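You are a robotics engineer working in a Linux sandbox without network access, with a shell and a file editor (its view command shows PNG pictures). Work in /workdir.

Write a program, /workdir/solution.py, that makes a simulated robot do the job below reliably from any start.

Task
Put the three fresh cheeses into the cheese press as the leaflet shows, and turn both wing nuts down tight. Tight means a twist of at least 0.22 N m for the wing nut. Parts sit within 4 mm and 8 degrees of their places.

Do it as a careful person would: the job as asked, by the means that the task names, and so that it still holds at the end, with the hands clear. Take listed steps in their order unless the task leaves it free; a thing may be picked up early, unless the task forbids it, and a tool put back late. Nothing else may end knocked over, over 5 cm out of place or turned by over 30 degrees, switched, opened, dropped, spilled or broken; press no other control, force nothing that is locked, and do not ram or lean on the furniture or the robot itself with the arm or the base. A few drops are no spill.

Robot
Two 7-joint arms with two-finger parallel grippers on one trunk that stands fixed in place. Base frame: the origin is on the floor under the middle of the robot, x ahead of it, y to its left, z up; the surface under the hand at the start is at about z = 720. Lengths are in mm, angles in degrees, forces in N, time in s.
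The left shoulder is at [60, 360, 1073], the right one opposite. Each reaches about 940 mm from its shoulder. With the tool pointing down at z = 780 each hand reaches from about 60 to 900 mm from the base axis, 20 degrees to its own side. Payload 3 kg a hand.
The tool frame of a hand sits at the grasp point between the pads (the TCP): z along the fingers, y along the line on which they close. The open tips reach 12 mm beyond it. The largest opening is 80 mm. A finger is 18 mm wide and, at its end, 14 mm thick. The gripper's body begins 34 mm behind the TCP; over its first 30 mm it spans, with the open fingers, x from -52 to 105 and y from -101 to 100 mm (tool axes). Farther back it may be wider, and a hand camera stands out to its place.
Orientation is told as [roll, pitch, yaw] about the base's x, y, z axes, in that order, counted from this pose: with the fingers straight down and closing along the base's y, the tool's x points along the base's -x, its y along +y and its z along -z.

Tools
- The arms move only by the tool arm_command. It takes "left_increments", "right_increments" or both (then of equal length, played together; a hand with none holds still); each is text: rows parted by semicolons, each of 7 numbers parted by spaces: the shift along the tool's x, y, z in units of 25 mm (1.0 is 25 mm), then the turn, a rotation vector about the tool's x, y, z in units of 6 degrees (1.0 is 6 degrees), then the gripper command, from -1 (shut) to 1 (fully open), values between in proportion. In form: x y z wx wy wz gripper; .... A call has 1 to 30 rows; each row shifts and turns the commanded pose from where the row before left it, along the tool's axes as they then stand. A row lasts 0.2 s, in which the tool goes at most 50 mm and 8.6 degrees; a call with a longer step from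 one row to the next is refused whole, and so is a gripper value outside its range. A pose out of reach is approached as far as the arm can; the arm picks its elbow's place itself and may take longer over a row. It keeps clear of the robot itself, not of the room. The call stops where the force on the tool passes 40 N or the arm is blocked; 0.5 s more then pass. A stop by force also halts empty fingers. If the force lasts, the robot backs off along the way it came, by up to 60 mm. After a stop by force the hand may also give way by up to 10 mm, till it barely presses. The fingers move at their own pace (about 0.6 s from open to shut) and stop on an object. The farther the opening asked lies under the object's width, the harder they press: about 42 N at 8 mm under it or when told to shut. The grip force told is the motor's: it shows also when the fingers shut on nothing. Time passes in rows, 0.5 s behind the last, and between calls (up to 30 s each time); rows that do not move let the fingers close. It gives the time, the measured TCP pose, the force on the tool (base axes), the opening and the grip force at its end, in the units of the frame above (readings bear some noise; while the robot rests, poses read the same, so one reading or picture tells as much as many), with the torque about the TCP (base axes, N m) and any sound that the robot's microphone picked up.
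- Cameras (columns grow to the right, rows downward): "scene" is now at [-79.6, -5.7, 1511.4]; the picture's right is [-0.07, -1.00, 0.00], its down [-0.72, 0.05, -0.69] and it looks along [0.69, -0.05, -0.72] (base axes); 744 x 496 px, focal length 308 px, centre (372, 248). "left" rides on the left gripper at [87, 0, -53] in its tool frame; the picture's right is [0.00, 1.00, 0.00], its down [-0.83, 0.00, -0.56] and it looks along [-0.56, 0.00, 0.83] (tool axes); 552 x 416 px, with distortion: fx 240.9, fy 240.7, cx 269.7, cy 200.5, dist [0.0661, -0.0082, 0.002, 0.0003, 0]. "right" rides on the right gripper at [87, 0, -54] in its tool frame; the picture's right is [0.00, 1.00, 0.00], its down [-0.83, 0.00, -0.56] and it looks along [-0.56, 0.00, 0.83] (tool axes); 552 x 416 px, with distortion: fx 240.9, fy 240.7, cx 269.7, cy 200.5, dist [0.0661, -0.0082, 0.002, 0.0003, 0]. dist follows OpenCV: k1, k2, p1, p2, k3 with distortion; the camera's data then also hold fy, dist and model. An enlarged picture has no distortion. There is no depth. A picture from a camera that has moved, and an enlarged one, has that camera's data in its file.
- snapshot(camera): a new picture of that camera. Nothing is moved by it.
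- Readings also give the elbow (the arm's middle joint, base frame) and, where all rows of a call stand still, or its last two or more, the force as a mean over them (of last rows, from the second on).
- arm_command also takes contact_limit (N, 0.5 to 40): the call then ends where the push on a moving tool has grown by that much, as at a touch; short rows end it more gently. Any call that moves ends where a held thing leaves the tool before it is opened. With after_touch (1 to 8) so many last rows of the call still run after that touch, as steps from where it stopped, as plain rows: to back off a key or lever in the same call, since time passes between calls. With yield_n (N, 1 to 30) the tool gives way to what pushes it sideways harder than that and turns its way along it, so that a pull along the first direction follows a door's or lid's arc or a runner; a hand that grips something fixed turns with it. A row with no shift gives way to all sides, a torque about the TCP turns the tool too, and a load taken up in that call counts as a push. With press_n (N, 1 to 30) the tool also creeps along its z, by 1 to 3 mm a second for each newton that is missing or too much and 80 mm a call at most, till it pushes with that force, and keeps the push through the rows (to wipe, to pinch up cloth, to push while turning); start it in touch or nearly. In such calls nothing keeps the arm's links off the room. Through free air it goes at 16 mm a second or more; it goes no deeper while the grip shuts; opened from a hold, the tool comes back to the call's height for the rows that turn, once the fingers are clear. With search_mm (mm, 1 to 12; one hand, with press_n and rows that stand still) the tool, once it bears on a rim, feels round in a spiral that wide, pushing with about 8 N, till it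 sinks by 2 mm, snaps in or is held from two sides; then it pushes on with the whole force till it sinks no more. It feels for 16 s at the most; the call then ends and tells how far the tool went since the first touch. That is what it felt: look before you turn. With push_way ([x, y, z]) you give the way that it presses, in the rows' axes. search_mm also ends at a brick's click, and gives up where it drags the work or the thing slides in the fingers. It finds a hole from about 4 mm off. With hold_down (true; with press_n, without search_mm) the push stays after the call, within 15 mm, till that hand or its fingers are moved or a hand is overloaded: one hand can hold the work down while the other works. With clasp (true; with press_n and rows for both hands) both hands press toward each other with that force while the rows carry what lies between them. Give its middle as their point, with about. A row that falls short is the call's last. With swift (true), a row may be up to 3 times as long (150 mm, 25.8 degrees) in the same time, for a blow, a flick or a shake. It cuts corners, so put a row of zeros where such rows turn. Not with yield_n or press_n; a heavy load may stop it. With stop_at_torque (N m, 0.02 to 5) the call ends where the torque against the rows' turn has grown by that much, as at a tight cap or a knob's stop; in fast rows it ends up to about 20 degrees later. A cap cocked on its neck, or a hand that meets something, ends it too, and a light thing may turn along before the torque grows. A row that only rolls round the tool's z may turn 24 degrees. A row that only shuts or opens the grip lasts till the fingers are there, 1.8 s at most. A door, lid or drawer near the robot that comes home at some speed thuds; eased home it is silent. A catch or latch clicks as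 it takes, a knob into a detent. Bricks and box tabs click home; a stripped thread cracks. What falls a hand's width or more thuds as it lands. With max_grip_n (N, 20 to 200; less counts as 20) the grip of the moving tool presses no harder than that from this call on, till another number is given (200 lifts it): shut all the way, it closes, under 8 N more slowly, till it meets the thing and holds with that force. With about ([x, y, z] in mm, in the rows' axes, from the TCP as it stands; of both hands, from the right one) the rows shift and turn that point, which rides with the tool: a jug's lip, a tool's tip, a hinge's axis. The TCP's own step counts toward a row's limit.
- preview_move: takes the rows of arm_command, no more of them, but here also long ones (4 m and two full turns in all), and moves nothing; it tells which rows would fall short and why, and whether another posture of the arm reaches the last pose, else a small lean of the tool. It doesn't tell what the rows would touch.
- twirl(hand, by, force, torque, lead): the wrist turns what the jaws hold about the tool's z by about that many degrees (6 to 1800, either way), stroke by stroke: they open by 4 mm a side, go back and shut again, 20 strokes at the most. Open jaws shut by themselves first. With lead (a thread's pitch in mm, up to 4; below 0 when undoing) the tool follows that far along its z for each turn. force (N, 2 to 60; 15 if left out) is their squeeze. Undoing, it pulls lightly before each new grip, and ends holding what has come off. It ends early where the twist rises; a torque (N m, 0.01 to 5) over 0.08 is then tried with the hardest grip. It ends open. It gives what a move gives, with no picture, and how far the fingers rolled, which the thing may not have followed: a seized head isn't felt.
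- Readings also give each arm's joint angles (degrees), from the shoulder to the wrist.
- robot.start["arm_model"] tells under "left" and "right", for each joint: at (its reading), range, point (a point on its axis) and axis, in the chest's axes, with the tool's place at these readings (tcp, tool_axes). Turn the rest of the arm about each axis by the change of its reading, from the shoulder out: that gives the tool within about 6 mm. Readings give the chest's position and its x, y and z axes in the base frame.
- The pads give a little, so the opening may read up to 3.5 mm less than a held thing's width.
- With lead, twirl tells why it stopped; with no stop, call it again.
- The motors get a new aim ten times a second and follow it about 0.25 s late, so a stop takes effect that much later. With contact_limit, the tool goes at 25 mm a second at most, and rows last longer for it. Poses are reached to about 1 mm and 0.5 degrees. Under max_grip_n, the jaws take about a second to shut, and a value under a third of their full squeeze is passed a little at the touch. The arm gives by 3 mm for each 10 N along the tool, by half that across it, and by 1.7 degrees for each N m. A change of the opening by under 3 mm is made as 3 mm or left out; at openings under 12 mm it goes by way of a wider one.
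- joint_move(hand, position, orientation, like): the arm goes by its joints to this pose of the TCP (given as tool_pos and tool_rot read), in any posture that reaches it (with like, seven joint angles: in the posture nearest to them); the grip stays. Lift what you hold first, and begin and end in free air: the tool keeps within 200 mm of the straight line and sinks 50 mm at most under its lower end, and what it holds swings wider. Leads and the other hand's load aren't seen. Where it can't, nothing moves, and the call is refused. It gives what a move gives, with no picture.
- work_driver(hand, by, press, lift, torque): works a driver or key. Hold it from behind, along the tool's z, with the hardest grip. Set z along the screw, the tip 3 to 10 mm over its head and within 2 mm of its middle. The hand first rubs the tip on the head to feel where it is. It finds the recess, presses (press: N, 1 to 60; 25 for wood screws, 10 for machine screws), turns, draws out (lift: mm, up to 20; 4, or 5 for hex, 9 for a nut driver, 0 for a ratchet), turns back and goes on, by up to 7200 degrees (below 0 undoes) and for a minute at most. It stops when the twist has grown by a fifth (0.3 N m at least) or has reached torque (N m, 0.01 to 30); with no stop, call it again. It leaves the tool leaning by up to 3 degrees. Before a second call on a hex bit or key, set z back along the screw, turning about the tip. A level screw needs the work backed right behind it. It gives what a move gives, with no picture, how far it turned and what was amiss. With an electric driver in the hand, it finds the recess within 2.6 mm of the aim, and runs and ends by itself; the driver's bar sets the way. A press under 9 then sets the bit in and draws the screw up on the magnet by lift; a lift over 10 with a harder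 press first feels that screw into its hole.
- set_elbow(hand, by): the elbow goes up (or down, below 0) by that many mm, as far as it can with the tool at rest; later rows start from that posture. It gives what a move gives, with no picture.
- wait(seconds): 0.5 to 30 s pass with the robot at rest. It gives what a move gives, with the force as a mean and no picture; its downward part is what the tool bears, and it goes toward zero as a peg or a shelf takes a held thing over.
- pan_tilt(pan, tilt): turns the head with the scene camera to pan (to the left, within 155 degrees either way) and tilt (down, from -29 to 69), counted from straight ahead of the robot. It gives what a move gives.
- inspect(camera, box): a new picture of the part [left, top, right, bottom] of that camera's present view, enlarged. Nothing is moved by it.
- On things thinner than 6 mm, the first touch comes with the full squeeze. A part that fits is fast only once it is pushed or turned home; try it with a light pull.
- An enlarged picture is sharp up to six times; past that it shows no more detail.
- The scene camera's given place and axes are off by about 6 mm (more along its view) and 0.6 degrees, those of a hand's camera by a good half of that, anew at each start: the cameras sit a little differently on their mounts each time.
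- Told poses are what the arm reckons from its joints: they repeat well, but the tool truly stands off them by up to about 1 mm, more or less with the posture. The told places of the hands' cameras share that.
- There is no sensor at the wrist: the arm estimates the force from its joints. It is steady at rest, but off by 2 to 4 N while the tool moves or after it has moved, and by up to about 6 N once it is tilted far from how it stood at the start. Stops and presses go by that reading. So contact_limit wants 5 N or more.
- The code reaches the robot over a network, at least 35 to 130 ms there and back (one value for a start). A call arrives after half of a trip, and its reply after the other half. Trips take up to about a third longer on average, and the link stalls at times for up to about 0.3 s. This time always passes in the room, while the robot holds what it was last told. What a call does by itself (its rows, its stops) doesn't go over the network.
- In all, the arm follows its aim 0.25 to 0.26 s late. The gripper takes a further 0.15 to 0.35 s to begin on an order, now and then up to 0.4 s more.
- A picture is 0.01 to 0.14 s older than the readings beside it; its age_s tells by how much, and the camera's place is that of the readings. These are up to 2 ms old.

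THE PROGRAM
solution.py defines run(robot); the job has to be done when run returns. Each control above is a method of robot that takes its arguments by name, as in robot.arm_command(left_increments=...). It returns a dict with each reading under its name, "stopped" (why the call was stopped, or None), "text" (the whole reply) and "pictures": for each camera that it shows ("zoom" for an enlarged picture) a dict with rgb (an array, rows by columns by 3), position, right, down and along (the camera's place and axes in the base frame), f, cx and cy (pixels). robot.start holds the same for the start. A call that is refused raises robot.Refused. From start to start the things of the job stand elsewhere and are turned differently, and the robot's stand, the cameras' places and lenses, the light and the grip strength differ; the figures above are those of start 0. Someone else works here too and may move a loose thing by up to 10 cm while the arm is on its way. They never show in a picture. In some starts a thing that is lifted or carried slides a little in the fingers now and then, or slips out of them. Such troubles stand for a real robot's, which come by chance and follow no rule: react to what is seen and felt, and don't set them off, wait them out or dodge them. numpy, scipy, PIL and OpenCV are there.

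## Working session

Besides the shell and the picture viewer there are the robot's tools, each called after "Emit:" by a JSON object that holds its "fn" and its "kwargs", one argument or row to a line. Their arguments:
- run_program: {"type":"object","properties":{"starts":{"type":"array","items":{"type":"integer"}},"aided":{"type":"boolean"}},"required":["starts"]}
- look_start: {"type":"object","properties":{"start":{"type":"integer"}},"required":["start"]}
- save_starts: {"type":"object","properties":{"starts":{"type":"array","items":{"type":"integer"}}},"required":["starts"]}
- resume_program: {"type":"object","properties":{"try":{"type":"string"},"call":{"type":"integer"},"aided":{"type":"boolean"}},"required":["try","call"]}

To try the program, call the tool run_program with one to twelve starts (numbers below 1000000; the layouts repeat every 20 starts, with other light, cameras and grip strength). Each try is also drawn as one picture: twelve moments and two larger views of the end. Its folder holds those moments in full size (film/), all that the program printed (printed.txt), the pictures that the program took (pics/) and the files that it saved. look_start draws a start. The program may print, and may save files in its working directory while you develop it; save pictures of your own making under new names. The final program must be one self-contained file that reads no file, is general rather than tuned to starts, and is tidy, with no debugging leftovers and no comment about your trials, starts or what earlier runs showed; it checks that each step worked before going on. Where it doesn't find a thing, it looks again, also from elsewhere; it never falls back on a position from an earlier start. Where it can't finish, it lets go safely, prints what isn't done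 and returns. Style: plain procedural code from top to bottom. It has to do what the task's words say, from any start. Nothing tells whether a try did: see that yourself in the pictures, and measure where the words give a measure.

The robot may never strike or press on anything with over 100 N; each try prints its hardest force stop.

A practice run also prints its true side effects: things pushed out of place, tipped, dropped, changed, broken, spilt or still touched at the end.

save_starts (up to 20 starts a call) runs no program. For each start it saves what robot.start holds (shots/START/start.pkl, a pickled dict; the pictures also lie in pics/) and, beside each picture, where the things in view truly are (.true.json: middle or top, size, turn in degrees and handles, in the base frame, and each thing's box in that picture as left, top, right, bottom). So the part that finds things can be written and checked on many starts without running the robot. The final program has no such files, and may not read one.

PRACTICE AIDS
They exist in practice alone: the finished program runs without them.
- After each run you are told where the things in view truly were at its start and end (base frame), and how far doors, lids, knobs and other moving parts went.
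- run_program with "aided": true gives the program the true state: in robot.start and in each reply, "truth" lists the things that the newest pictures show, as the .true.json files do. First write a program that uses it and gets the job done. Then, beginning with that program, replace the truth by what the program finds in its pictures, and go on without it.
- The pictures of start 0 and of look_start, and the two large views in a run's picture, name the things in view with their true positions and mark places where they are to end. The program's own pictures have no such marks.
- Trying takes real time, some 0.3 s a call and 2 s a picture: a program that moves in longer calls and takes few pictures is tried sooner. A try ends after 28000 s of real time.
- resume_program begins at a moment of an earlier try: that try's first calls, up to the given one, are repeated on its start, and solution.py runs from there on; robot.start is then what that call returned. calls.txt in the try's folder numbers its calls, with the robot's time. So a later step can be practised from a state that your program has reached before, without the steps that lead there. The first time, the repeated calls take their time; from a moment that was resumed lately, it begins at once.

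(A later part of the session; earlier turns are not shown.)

Emit:
{"fn": "run_program", "kwargs": {
  "starts": [132,139,120,121,122,123,124,125,126,127,128,129],
  "aided": true
}}

```text
start 132: the program ran to its end; ended at 1350 s after 823 calls; force stops 1, the hardest at 40 N; side effects: none; picture: runs/051_start132/film.png
truly, at the start (base frame, mm): press bed middle [771.0, -71.0, 802.0], turned 92.0 degrees; cheese mould middle [686.0, 261.0, 761.0], turned 134.0 degrees; fresh cheese middle [633.0, -256.0, 752.0], turned -171.0 degrees; wooden follower middle [648.0, 149.0, 751.0], turned 90.0 degrees; cheese mould middle [856.0, 249.0, 756.0], turned 3.0 degrees; fresh cheese middle [625.0, -330.0, 752.0], turned 79.0 degrees; wooden follower middle [585.0, 354.0, 746.0], turned 119.0 degrees; cheese mould middle [695.0, 361.0, 761.0], turned -145.0 degrees; fresh cheese middle [782.0, -476.0, 747.0], turned 152.0 degrees; wooden follower middle [825.0, 351.0, 751.0], turned 94.0 degrees; press beam middle [648.0, -40.0, 751.0], turned -90.0 degrees; wing nut middle [611.0, -483.0, 729.0], turned -159.0 degrees; wing nut middle [714.0, -344.0, 739.0], turned -144.0 degrees; draining board middle [720.0, -40.0, 731.0], turned -90.0 degrees
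truly, at the end (base frame, mm): press bed middle [772.0, -72.0, 802.0], turned 91.0 degrees; cheese mould middle [773.0, -150.0, 787.0], turned 75.0 degrees; wooden follower middle [773.0, -149.0, 821.0], turned -42.0 degrees; cheese mould middle [772.0, -72.0, 787.0], turned -45.0 degrees; wooden follower middle [770.0, 6.0, 821.0], turned 24.0 degrees; cheese mould middle [770.0, 6.0, 787.0], turned 133.0 degrees; wooden follower middle [773.0, -72.0, 821.0], turned 50.0 degrees; press beam middle [772.0, -73.0, 851.0], turned -89.0 degrees; wing nut middle [770.0, 56.0, 870.0], turned -159.0 degrees; wing nut middle [773.0, -200.0, 871.0], turned 55.0 degrees; wrapped cheese middle [595.0, -720.0, 740.0], turned -94.0 degrees; pasta box middle [690.0, -740.0, 750.0], turned -87.0 degrees
put the left follower in: a follower is not where it was
start the left nut: the fingers have missed the nut
The press is filled and both nuts are tight.

start 139: the program ran to its end; ended at 1106 s after 686 calls; force stops 0; side effects: none; picture: runs/051_start139/film.png
truly, at the start (base frame, mm): press bed middle [770.0, 10.0, 802.0], turned -90.0 degrees; cheese mould middle [684.0, 296.0, 761.0], turned 108.0 degrees; fresh cheese middle [588.0, -264.0, 745.0], turned 15.0 degrees; wooden follower middle [771.0, 310.0, 751.0], turned -121.0 degrees; cheese mould middle [858.0, 221.0, 756.0], turned 8.0 degrees; fresh cheese middle [808.0, -225.0, 750.0], turned 25.0 degrees; wooden follower middle [585.0, 231.0, 746.0], turned -8.0 degrees; cheese mould middle [695.0, 458.0, 756.0], turned -169.0 degrees; fresh cheese middle [706.0, -344.0, 752.0], turned -6.0 degrees; wooden follower middle [822.0, 444.0, 749.0], turned -131.0 degrees; press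 beam middle [648.0, 10.0, 751.0], turned -90.0 degrees; wing nut middle [722.0, -204.0, 739.0], turned -72.0 degrees; wing nut middle [655.0, -206.0, 741.0], turned -114.0 degrees; draining board middle [720.0, 10.0, 731.0], turned -90.0 degrees
truly, at the end (base frame, mm): press bed middle [770.0, 12.0, 802.0], turned -91.0 degrees; cheese mould middle [769.0, -66.0, 787.0], turned 116.0 degrees; wooden follower middle [773.0, 89.0, 821.0], turned -146.0 degrees; cheese mould middle [771.0, 10.0, 787.0], turned -32.0 degrees; fresh cheese middle [771.0, 11.0, 780.0], turned 85.0 degrees; wooden follower middle [770.0, -65.0, 821.0], turned -42.0 degrees; cheese mould middle [772.0, 90.0, 787.0], turned 96.0 degrees; wooden follower middle [772.0, 10.0, 821.0], turned -174.0 degrees; press beam middle [771.0, 11.0, 851.0], turned -91.0 degrees; wing nut middle [768.0, -116.0, 871.0], turned -97.0 degrees; wing nut middle [771.0, 140.0, 871.0], turned -84.0 degrees; wrapped cheese middle [595.0, -670.0, 740.0], turned -94.0 degrees; pasta box middle [690.0, -690.0, 750.0], turned -87.0 degrees
The press is filled and both nuts are tight.

start 120: the program ran to its end; ended at 1462 s after 945 calls; force stops 0; side effects: none; picture: runs/051_start120/film.png
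truly, at the start (base frame, mm): press bed middle [801.0, -42.0, 802.0], turned 88.0 degrees; cheese mould middle [678.0, 165.0, 761.0], turned -90.0 degrees; fresh cheese middle [718.0, -280.0, 752.0], turned -79.0 degrees; wooden follower middle [753.0, 192.0, 751.0], turned -100.0 degrees; cheese mould middle [678.0, 255.0, 761.0], turned -90.0 degrees; fresh cheese middle [817.0, -484.0, 746.0], turned 15.0 degrees; wooden follower middle [831.0, 253.0, 751.0], turned -169.0 degrees; cheese mould middle [612.0, 408.0, 756.0], turned 75.0 degrees; fresh cheese middle [791.0, -363.0, 750.0], turned -157.0 degrees; wooden follower middle [757.0, 399.0, 747.0], turned 70.0 degrees; press beam middle [663.0, -45.0, 751.0], turned -90.0 degrees; wing nut middle [615.0, -334.0, 729.0], turned -179.0 degrees; wing nut middle [674.0, -477.0, 731.0], turned -177.0 degrees; draining board middle [735.0, -45.0, 731.0], turned -90.0 degrees
truly, at the end (base frame, mm): press bed middle [786.0, -43.0, 802.0], turned 90.0 degrees; cheese mould middle [786.0, -121.0, 787.0], turned 169.0 degrees; wooden follower middle [787.0, 35.0, 821.0], turned -142.0 degrees; cheese mould middle [786.0, -43.0, 787.0], turned -80.0 degrees; wooden follower middle [786.0, -43.0, 821.0], turned 148.0 degrees; cheese mould middle [786.0, 34.0, 787.0], turned -23.0 degrees; wooden follower middle [786.0, -121.0, 821.0], turned -20.0 degrees; press beam middle [786.0, -44.0, 851.0], turned -90.0 degrees; wing nut middle [785.0, -171.0, 872.0], turned 118.0 degrees; wing nut middle [569.0, 30.0, 731.0], turned 55.0 degrees; wrapped cheese middle [595.0, -720.0, 740.0], turned -94.0 degrees; pasta box middle [690.0, -740.0, 750.0], turned -87.0 degrees
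put the beam on: the beam has slipped out of the right hand
start the right nut: the nut has slipped out of the right hand
start the right nut: the nut has slipped out of the left hand
start the left nut: the nut has slipped out of the left hand
start the left nut: the nut has slipped out of the left hand
start the left nut: the right hand does not get to its place
start the left nut: the nut has shifted in the fingers
start the left nut: the right hand finds no place for what it holds
start the left nut: the right hand finds no place for what it holds
start the left nut: the right hand finds no place for what it holds
start the left nut: the right hand finds no place for what it holds
start the left nut: the right hand finds no place for what it holds
start the left nut: the right hand finds no place for what it holds
Not done: start the left nut, tighten the nuts

start 121: the program ran to its end; ended at 1598 s after 940 calls; force stops 1, the hardest at 40 N; side effects: none; picture: runs/051_start121/film.png
truly, at the start (base frame, mm): press bed middle [779.0, 90.0, 802.0], turned -92.0 degrees; cheese mould middle [649.0, 306.0, 761.0], turned -76.0 degrees; fresh cheese middle [631.0, -122.0, 752.0], turned 80.0 degrees; wooden follower middle [743.0, 356.0, 751.0], turned -35.0 degrees; cheese mould middle [605.0, 475.0, 756.0], turned 87.0 degrees; fresh cheese middle [663.0, -193.0, 752.0], turned -92.0 degrees; wooden follower middle [838.0, 380.0, 751.0], turned 0.0 degrees; cheese mould middle [750.0, 481.0, 761.0], turned -75.0 degrees; fresh cheese middle [583.0, -246.0, 745.0], turned 116.0 degrees; wooden follower middle [657.0, 388.0, 751.0], turned 79.0 degrees; press beam middle [657.0, 95.0, 751.0], turned -92.0 degrees; wing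 nut middle [843.0, -176.0, 729.0], turned 83.0 degrees; wing nut middle [796.0, -307.0, 739.0], turned 77.0 degrees; draining board middle [729.0, 92.0, 731.0], turned -92.0 degrees
truly, at the end (base frame, mm): press bed middle [779.0, 94.0, 802.0], turned -94.0 degrees; cheese mould middle [780.0, 93.0, 787.0], turned -80.0 degrees; fresh cheese middle [776.0, 16.0, 780.0], turned 114.0 degrees; wooden follower middle [783.0, 171.0, 821.0], turned -55.0 degrees; cheese mould middle [783.0, 172.0, 787.0], turned -17.0 degrees; fresh cheese middle [780.0, 93.0, 780.0], turned -92.0 degrees; wooden follower middle [781.0, 93.0, 821.0], turned -49.0 degrees; cheese mould middle [775.0, 16.0, 787.0], turned -81.0 degrees; fresh cheese middle [784.0, 173.0, 780.0], turned -90.0 degrees; wooden follower middle [776.0, 16.0, 821.0], turned 67.0 degrees; press beam middle [778.0, 94.0, 851.0], turned -94.0 degrees; wing nut middle [787.0, 222.0, 871.0], turned 31.0 degrees; wing nut middle [771.0, -33.0, 871.0], turned -30.0 degrees; wrapped cheese middle [595.0, -620.0, 740.0], turned -94.0 degrees; pasta box middle [690.0, -640.0, 750.0], turned -87.0 degrees
start the right nut: the fingers meet something on their way to the nut
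start the right nut: a nut is not where it was
start the left nut: a nut is not where it was
start the left nut: a nut is not where it was
start the left nut: a nut is not where it was
start the left nut: a nut is not where it was
start the left nut: the fingers have missed the nut
The press is filled and both nuts are tight.

start 122: the program ran to its end; ended at 1935 s after 1033 calls; force stops 0; side effects: press nut on the floor; picture: runs/051_start122/film.png
truly, at the start (base frame, mm): press bed middle [769.0, -72.0, 802.0], turned -88.0 degrees; cheese mould middle [669.0, 162.0, 761.0], turned 19.0 degrees; fresh cheese middle [629.0, -332.0, 752.0], turned -170.0 degrees; wooden follower middle [774.0, 121.0, 751.0], turned -3.0 degrees; cheese mould middle [840.0, 321.0, 757.0], turned 6.0 degrees; fresh cheese middle [722.0, -363.0, 752.0], turned -86.0 degrees; wooden follower middle [645.0, 378.0, 741.0], turned 26.0 degrees; cheese mould middle [671.0, 259.0, 761.0], turned 164.0 degrees; fresh cheese middle [797.0, -290.0, 750.0], turned 97.0 degrees; wooden follower middle [777.0, 242.0, 751.0], turned -14.0 degrees; press beam middle [647.0, -76.0, 751.0], turned -88.0 degrees; wing nut middle [825.0, -467.0, 739.0], turned -120.0 degrees; wrapped cheese middle [595.0, -720.0, 740.0], turned -94.0 degrees; pasta box middle [690.0, -740.0, 750.0], turned -87.0 degrees
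truly, at the end (base frame, mm): press bed middle [769.0, -72.0, 802.0], turned -88.0 degrees; cheese mould middle [772.0, -150.0, 787.0], turned -71.0 degrees; wooden follower middle [770.0, -74.0, 821.0], turned -3.0 degrees; cheese mould middle [770.0, -74.0, 787.0], turned -39.0 degrees; wooden follower middle [772.0, -151.0, 821.0], turned -131.0 degrees; cheese mould middle [766.0, 5.0, 787.0], turned 79.0 degrees; fresh cheese middle [770.0, -74.0, 780.0], turned 101.0 degrees; wooden follower middle [766.0, 5.0, 821.0], turned 62.0 degrees; press beam middle [769.0, -72.0, 851.0], turned -88.0 degrees; wing nut middle [805.0, -413.0, 739.0], turned 30.0 degrees; wrapped cheese middle [595.0, -720.0, 740.0], turned -94.0 degrees; pasta box middle [690.0, -740.0, 750.0], turned -87.0 degrees
put the left cheese in: the cheese has slipped out of the right hand
put the middle cheese in: the cheese has slipped out of the right hand
start the right nut: the fingers have missed the nut
start the right nut: the nut has slipped out of the right hand
start the right nut: a nut is not in sight
start the right nut: a nut is not in sight
start the right nut: a nut is not in sight
start the right nut: a nut is not in sight
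start the right nut: a nut is not in sight
start the right nut: a nut is not in sight
start the right nut: a nut is not in sight
start the right nut: a nut is not in sight
Not done: start the right nut, start the left nut, tighten the nuts

start 123: the program ran to its end; ended at 1312 s after 764 calls; force stops 0; side effects: none; picture: runs/051_start123/film.png
truly, at the start (base frame, mm): press bed middle [754.0, 44.0, 802.0], turned -90.0 degrees; cheese mould middle [680.0, 249.0, 761.0], turned 92.0 degrees; fresh cheese middle [583.0, -173.0, 747.0], turned -98.0 degrees; wooden follower middle [825.0, 262.0, 749.0], turned 115.0 degrees; cheese mould middle [648.0, 343.0, 761.0], turned -90.0 degrees; fresh cheese middle [719.0, -164.0, 750.0], turned -61.0 degrees; wooden follower middle [840.0, 364.0, 746.0], turned 159.0 degrees; cheese mould middle [574.0, 440.0, 757.0], turned 48.0 degrees; fresh cheese middle [654.0, -357.0, 752.0], turned 58.0 degrees; wooden follower middle [582.0, 246.0, 749.0], turned 84.0 degrees; press beam middle [632.0, 43.0, 751.0], turned -90.0 degrees; wing nut middle [802.0, -165.0, 739.0], turned 125.0 degrees; wing nut middle [832.0, -350.0, 729.0], turned -102.0 degrees; draining board middle [704.0, 43.0, 731.0], turned -90.0 degrees
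truly, at the end (base frame, mm): press bed middle [754.0, 44.0, 802.0], turned -91.0 degrees; cheese mould middle [755.0, 43.0, 787.0], turned 102.0 degrees; fresh cheese middle [756.0, 122.0, 780.0], turned 151.0 degrees; wooden follower middle [756.0, 43.0, 821.0], turned 69.0 degrees; cheese mould middle [754.0, -34.0, 787.0], turned -53.0 degrees; fresh cheese middle [755.0, 44.0, 780.0], turned -80.0 degrees; wooden follower middle [756.0, 124.0, 821.0], turned -143.0 degrees; cheese mould middle [755.0, 123.0, 787.0], turned -64.0 degrees; wooden follower middle [754.0, -35.0, 821.0], turned 171.0 degrees; press beam middle [755.0, 45.0, 851.0], turned -91.0 degrees; wing nut middle [752.0, -84.0, 871.0], turned -115.0 degrees; wing nut middle [756.0, 172.0, 871.0], turned 171.0 degrees; wrapped cheese middle [595.0, -620.0, 740.0], turned -94.0 degrees; pasta box middle [690.0, -640.0, 750.0], turned -87.0 degrees
The press is filled and both nuts are tight.

start 124: the program ran to its end; ended at 1246 s after 739 calls; force stops 0; side effects: none; picture: runs/051_start124/film.png
truly, at the start (base frame, mm): press bed middle [820.0, -90.0, 802.0], turned -90.0 degrees; cheese mould middle [699.0, 136.0, 761.0], turned -179.0 degrees; fresh cheese middle [700.0, -286.0, 752.0], turned 36.0 degrees; wooden follower middle [637.0, 38.0, 746.0], turned -2.0 degrees; cheese mould middle [795.0, 159.0, 761.0], turned 125.0 degrees; fresh cheese middle [798.0, -530.0, 746.0], turned -32.0 degrees; wooden follower middle [901.0, 153.0, 747.0], turned -51.0 degrees; cheese mould middle [745.0, 359.0, 756.0], turned 12.0 degrees; fresh cheese middle [712.0, -369.0, 752.0], turned 22.0 degrees; wooden follower middle [832.0, 346.0, 748.0], turned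 34.0 degrees; press beam middle [698.0, -90.0, 751.0], turned -90.0 degrees; wing nut middle [637.0, -503.0, 729.0], turned 95.0 degrees; wing nut middle [783.0, -363.0, 739.0], turned 17.0 degrees; draining board middle [770.0, -90.0, 731.0], turned -90.0 degrees
truly, at the end (base frame, mm): press bed middle [788.0, -70.0, 802.0], turned -84.0 degrees; cheese mould middle [797.0, -147.0, 787.0], turned 143.0 degrees; fresh cheese middle [797.0, -148.0, 780.0], turned 106.0 degrees; wooden follower middle [797.0, -147.0, 821.0], turned 47.0 degrees; cheese mould middle [789.0, -69.0, 787.0], turned 143.0 degrees; wooden follower middle [789.0, -70.0, 821.0], turned -46.0 degrees; cheese mould middle [778.0, 8.0, 787.0], turned -65.0 degrees; wooden follower middle [778.0, 8.0, 821.0], turned -47.0 degrees; press beam middle [788.0, -69.0, 851.0], turned -83.0 degrees; wing nut middle [773.0, 57.0, 871.0], turned 120.0 degrees; wing nut middle [802.0, -197.0, 871.0], turned 127.0 degrees; wrapped cheese middle [645.0, -770.0, 740.0], turned -94.0 degrees
The press is filled and both nuts are tight.

start 125: the program ran to its end; ended at 1307 s after 755 calls; force stops 0; side effects: none; picture: runs/051_start125/film.png
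truly, at the start (base frame, mm): press bed middle [747.0, -42.0, 802.0], turned -93.0 degrees; cheese mould middle [835.0, 272.0, 759.0], turned -139.0 degrees; fresh cheese middle [763.0, -240.0, 750.0], turned -154.0 degrees; wooden follower middle [754.0, 148.0, 751.0], turned 98.0 degrees; cheese mould middle [690.0, 264.0, 761.0], turned -93.0 degrees; fresh cheese middle [727.0, -488.0, 745.0], turned -39.0 degrees; wooden follower middle [834.0, 171.0, 747.0], turned 81.0 degrees; cheese mould middle [578.0, 356.0, 756.0], turned -19.0 degrees; fresh cheese middle [662.0, -328.0, 752.0], turned 179.0 degrees; wooden follower middle [749.0, 396.0, 748.0], turned 26.0 degrees; press beam middle [625.0, -36.0, 751.0], turned -93.0 degrees; wing nut middle [662.0, -405.0, 741.0], turned 69.0 degrees; wing nut middle [804.0, -356.0, 729.0], turned -171.0 degrees; draining board middle [697.0, -39.0, 731.0], turned -93.0 degrees
truly, at the end (base frame, mm): press bed middle [743.0, -40.0, 802.0], turned -94.0 degrees; cheese mould middle [744.0, -41.0, 787.0], turned 171.0 degrees; fresh cheese middle [745.0, -40.0, 780.0], turned -157.0 degrees; wooden follower middle [749.0, 37.0, 821.0], turned -179.0 degrees; cheese mould middle [738.0, -117.0, 787.0], turned -73.0 degrees; wooden follower middle [744.0, -40.0, 821.0], turned 32.0 degrees; cheese mould middle [749.0, 37.0, 787.0], turned -122.0 degrees; wooden follower middle [738.0, -116.0, 821.0], turned -67.0 degrees; press beam middle [745.0, -40.0, 851.0], turned -94.0 degrees; wing nut middle [734.0, -168.0, 871.0], turned -109.0 degrees; wing nut middle [753.0, 88.0, 871.0], turned -174.0 degrees; wrapped cheese middle [595.0, -720.0, 740.0], turned -94.0 degrees; pasta box middle [690.0, -740.0,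 750.0], turned -87.0 degrees
The press is filled and both nuts are tight.

start 126: the program ran to its end; ended at 1335 s after 786 calls; force stops 0; side effects: none; picture: runs/051_start126/film.png
truly, at the start (base frame, mm): press bed middle [772.0, 47.0, 802.0], turned -90.0 degrees; cheese mould middle [584.0, 151.0, 756.0], turned -1.0 degrees; fresh cheese middle [791.0, -292.0, 750.0], turned 109.0 degrees; wooden follower middle [756.0, 332.0, 751.0], turned -85.0 degrees; cheese mould middle [668.0, 348.0, 761.0], turned -90.0 degrees; fresh cheese middle [585.0, -195.0, 745.0], turned 141.0 degrees; wooden follower middle [851.0, 357.0, 747.0], turned 130.0 degrees; cheese mould middle [649.0, 469.0, 761.0], turned 114.0 degrees; fresh cheese middle [587.0, -330.0, 745.0], turned -2.0 degrees; wooden follower middle [780.0, 464.0, 751.0], turned 169.0 degrees; press beam middle [650.0, 48.0, 751.0], turned -90.0 degrees; wing nut middle [793.0, -396.0, 729.0], turned -26.0 degrees; wing nut middle [603.0, -267.0, 729.0], turned 125.0 degrees; draining board middle [722.0, 48.0, 731.0], turned -90.0 degrees
truly, at the end (base frame, mm): press bed middle [773.0, 45.0, 802.0], turned -90.0 degrees; cheese mould middle [774.0, 44.0, 787.0], turned 16.0 degrees; wooden follower middle [773.0, 122.0, 821.0], turned -111.0 degrees; cheese mould middle [773.0, 123.0, 787.0], turned -178.0 degrees; wooden follower middle [775.0, 44.0, 821.0], turned 86.0 degrees; cheese mould middle [774.0, -33.0, 787.0], turned 99.0 degrees; wooden follower middle [774.0, -32.0, 821.0], turned 163.0 degrees; press beam middle [773.0, 45.0, 851.0], turned -90.0 degrees; wing nut middle [773.0, 173.0, 871.0], turned 94.0 degrees; wing nut middle [773.0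, -83.0, 870.0], turned -167.0 degrees; wrapped cheese middle [595.0, -620.0, 740.0], turned -94.0 degrees; pasta box middle [690.0, -640.0, 750.0], turned -87.0 degrees
The press is filled and both nuts are tight.

start 127: the program ran to its end; ended at 1392 s after 805 calls; force stops 0; side effects: none; picture: runs/051_start127/film.png
truly, at the start (base frame, mm): press bed middle [758.0, -12.0, 802.0], turned -97.0 degrees; cheese mould middle [641.0, 159.0, 761.0], turned -176.0 degrees; fresh cheese middle [587.0, -248.0, 746.0], turned 179.0 degrees; wooden follower middle [848.0, 266.0, 747.0], turned -82.0 degrees; cheese mould middle [592.0, 256.0, 758.0], turned -177.0 degrees; fresh cheese middle [811.0, -410.0, 750.0], turned 138.0 degrees; wooden follower middle [854.0, 383.0, 741.0], turned -86.0 degrees; cheese mould middle [681.0, 394.0, 756.0], turned -138.0 degrees; fresh cheese middle [709.0, -338.0, 752.0], turned -88.0 degrees; wooden follower middle [757.0, 193.0, 751.0], turned -133.0 degrees; press beam middle [643.0, -55.0, 751.0], turned -91.0 degrees; wing nut middle [712.0, -485.0, 731.0], turned 157.0 degrees; wing nut middle [718.0, -274.0, 738.0], turned 86.0 degrees; draining board middle [715.0, -56.0, 731.0], turned -91.0 degrees; cheese press leaflet middle [975.0, -119.0, 853.0], turned -96.0 degrees
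truly, at the end (base frame, mm): press bed middle [758.0, -11.0, 802.0], turned -99.0 degrees; cheese mould middle [747.0, -89.0, 787.0], turned 146.0 degrees; wooden follower middle [759.0, -12.0, 821.0], turned -136.0 degrees; cheese mould middle [759.0, -12.0, 787.0], turned 118.0 degrees; wooden follower middle [770.0, 66.0, 821.0], turned -41.0 degrees; cheese mould middle [770.0, 66.0, 787.0], turned 126.0 degrees; wooden follower middle [747.0, -89.0, 821.0], turned -140.0 degrees; press beam middle [759.0, -12.0, 851.0], turned -99.0 degrees; wing nut middle [739.0, -138.0, 871.0], turned -163.0 degrees; wing nut middle [777.0, 115.0, 871.0], turned 167.0 degrees; wrapped cheese middle [595.0, -720.0, 740.0], turned -94.0 degrees; pasta box middle [690.0, -740.0, 750.0], turned -87.0 degrees
The press is filled and both nuts are tight.

start 128: the program ran to its end; ended at 1447 s after 892 calls; force stops 0; side effects: none; picture: runs/051_start128/film.png
truly, at the start (base frame, mm): press bed middle [782.0, -20.0, 802.0], turned -89.0 degrees; cheese mould middle [858.0, 399.0, 756.0], turned -2.0 degrees; fresh cheese middle [635.0, -350.0, 752.0], turned -55.0 degrees; wooden follower middle [646.0, 186.0, 751.0], turned 118.0 degrees; cheese mould middle [863.0, 181.0, 756.0], turned 71.0 degrees; fresh cheese middle [801.0, -272.0, 750.0], turned 12.0 degrees; wooden follower middle [775.0, 280.0, 751.0], turned -89.0 degrees; cheese mould middle [683.0, 386.0, 761.0], turned -126.0 degrees; fresh cheese middle [816.0, -466.0, 745.0], turned 16.0 degrees; wooden follower middle [641.0, 269.0, 751.0], turned -59.0 degrees; press beam middle [660.0, -23.0, 751.0], turned -89.0 degrees; wing nut middle [705.0, -377.0, 741.0], turned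 115.0 degrees; wing nut middle [711.0, -305.0, 741.0], turned -52.0 degrees; draining board middle [732.0, -21.0, 731.0], turned -89.0 degrees
truly, at the end (base frame, mm): press bed middle [780.0, -20.0, 802.0], turned -90.0 degrees; cheese mould middle [779.0, 57.0, 787.0], turned 31.0 degrees; wooden follower middle [782.0, -98.0, 821.0], turned 20.0 degrees; cheese mould middle [781.0, -21.0, 787.0], turned 37.0 degrees; fresh cheese middle [779.0, 57.0, 780.0], turned 29.0 degrees; wooden follower middle [781.0, -22.0, 821.0], turned -103.0 degrees; cheese mould middle [782.0, -98.0, 787.0], turned -111.0 degrees; wooden follower middle [778.0, 56.0, 821.0], turned -148.0 degrees; press beam middle [780.0, -20.0, 851.0], turned -89.0 degrees; wing nut middle [781.0, -148.0, 871.0], turned 87.0 degrees; wing nut middle [780.0, 108.0, 870.0], turned 88.0 degrees; wrapped cheese middle [595.0, -720.0, 740.0], turned -94.0 degrees; pasta box middle [690.0, -740.0, 750.0], turned -87.0 degrees
start the right nut: the nut has slipped out of the right hand
start the right nut: the nut has slipped out of the right hand
start the left nut: the fingers have missed the nut
start the left nut: the nut has slipped out of the left hand
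start the left nut: a nut is not where it was
The press is filled and both nuts are tight.

start 129: the program ran to its end; ended at 1523 s after 932 calls; force stops 0; side effects: none; picture: runs/051_start129/film.png
truly, at the start (base frame, mm): press bed middle [749.0, -53.0, 802.0], turned 86.0 degrees; cheese mould middle [709.0, 364.0, 761.0], turned -85.0 degrees; fresh cheese middle [674.0, -487.0, 745.0], turned -160.0 degrees; wooden follower middle [751.0, 258.0, 751.0], turned -18.0 degrees; cheese mould middle [581.0, 387.0, 756.0], turned -75.0 degrees; fresh cheese middle [589.0, -319.0, 745.0], turned -75.0 degrees; wooden follower middle [854.0, 177.0, 746.0], turned -87.0 degrees; cheese mould middle [622.0, 258.0, 761.0], turned -60.0 degrees; fresh cheese middle [729.0, -335.0, 751.0], turned -161.0 degrees; wooden follower middle [856.0, 348.0, 746.0], turned -162.0 degrees; press beam middle [648.0, -40.0, 751.0], turned -90.0 degrees; wing nut middle [773.0, -454.0, 739.0], turned 175.0 degrees; wing nut middle [825.0, -399.0, 739.0], turned -129.0 degrees; draining board middle [720.0, -40.0, 731.0], turned -90.0 degrees; cheese press leaflet middle [996.0, -259.0, 853.0], turned -92.0 degrees
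truly, at the end (base frame, mm): press bed middle [747.0, -52.0, 802.0], turned 86.0 degrees; cheese mould middle [742.0, -129.0, 787.0], turned -53.0 degrees; wooden follower middle [742.0, -128.0, 821.0], turned -20.0 degrees; cheese mould middle [754.0, 25.0, 787.0], turned -178.0 degrees; wooden follower middle [749.0, -52.0, 821.0], turned -78.0 degrees; cheese mould middle [749.0, -51.0, 787.0], turned -57.0 degrees; wooden follower middle [753.0, 25.0, 821.0], turned -123.0 degrees; press beam middle [748.0, -51.0, 851.0], turned -95.0 degrees; wing nut middle [757.0, 76.0, 871.0], turned -92.0 degrees; wing nut middle [738.0, -179.0, 871.0], turned 85.0 degrees; wrapped cheese middle [595.0, -720.0, 740.0], turned -94.0 degrees; pasta box middle [690.0, -740.0, 750.0], turned -87.0 degrees
put the right mould in: the mould has slipped out of the left hand
put the right cheese in: the cheese has slipped out of the right hand
put the middle follower in: the follower has slipped out of the left hand
start the left nut: the fingers have missed the nut
start the left nut: the nut has slipped out of the left hand
The press is filled and both nuts are tight.
```

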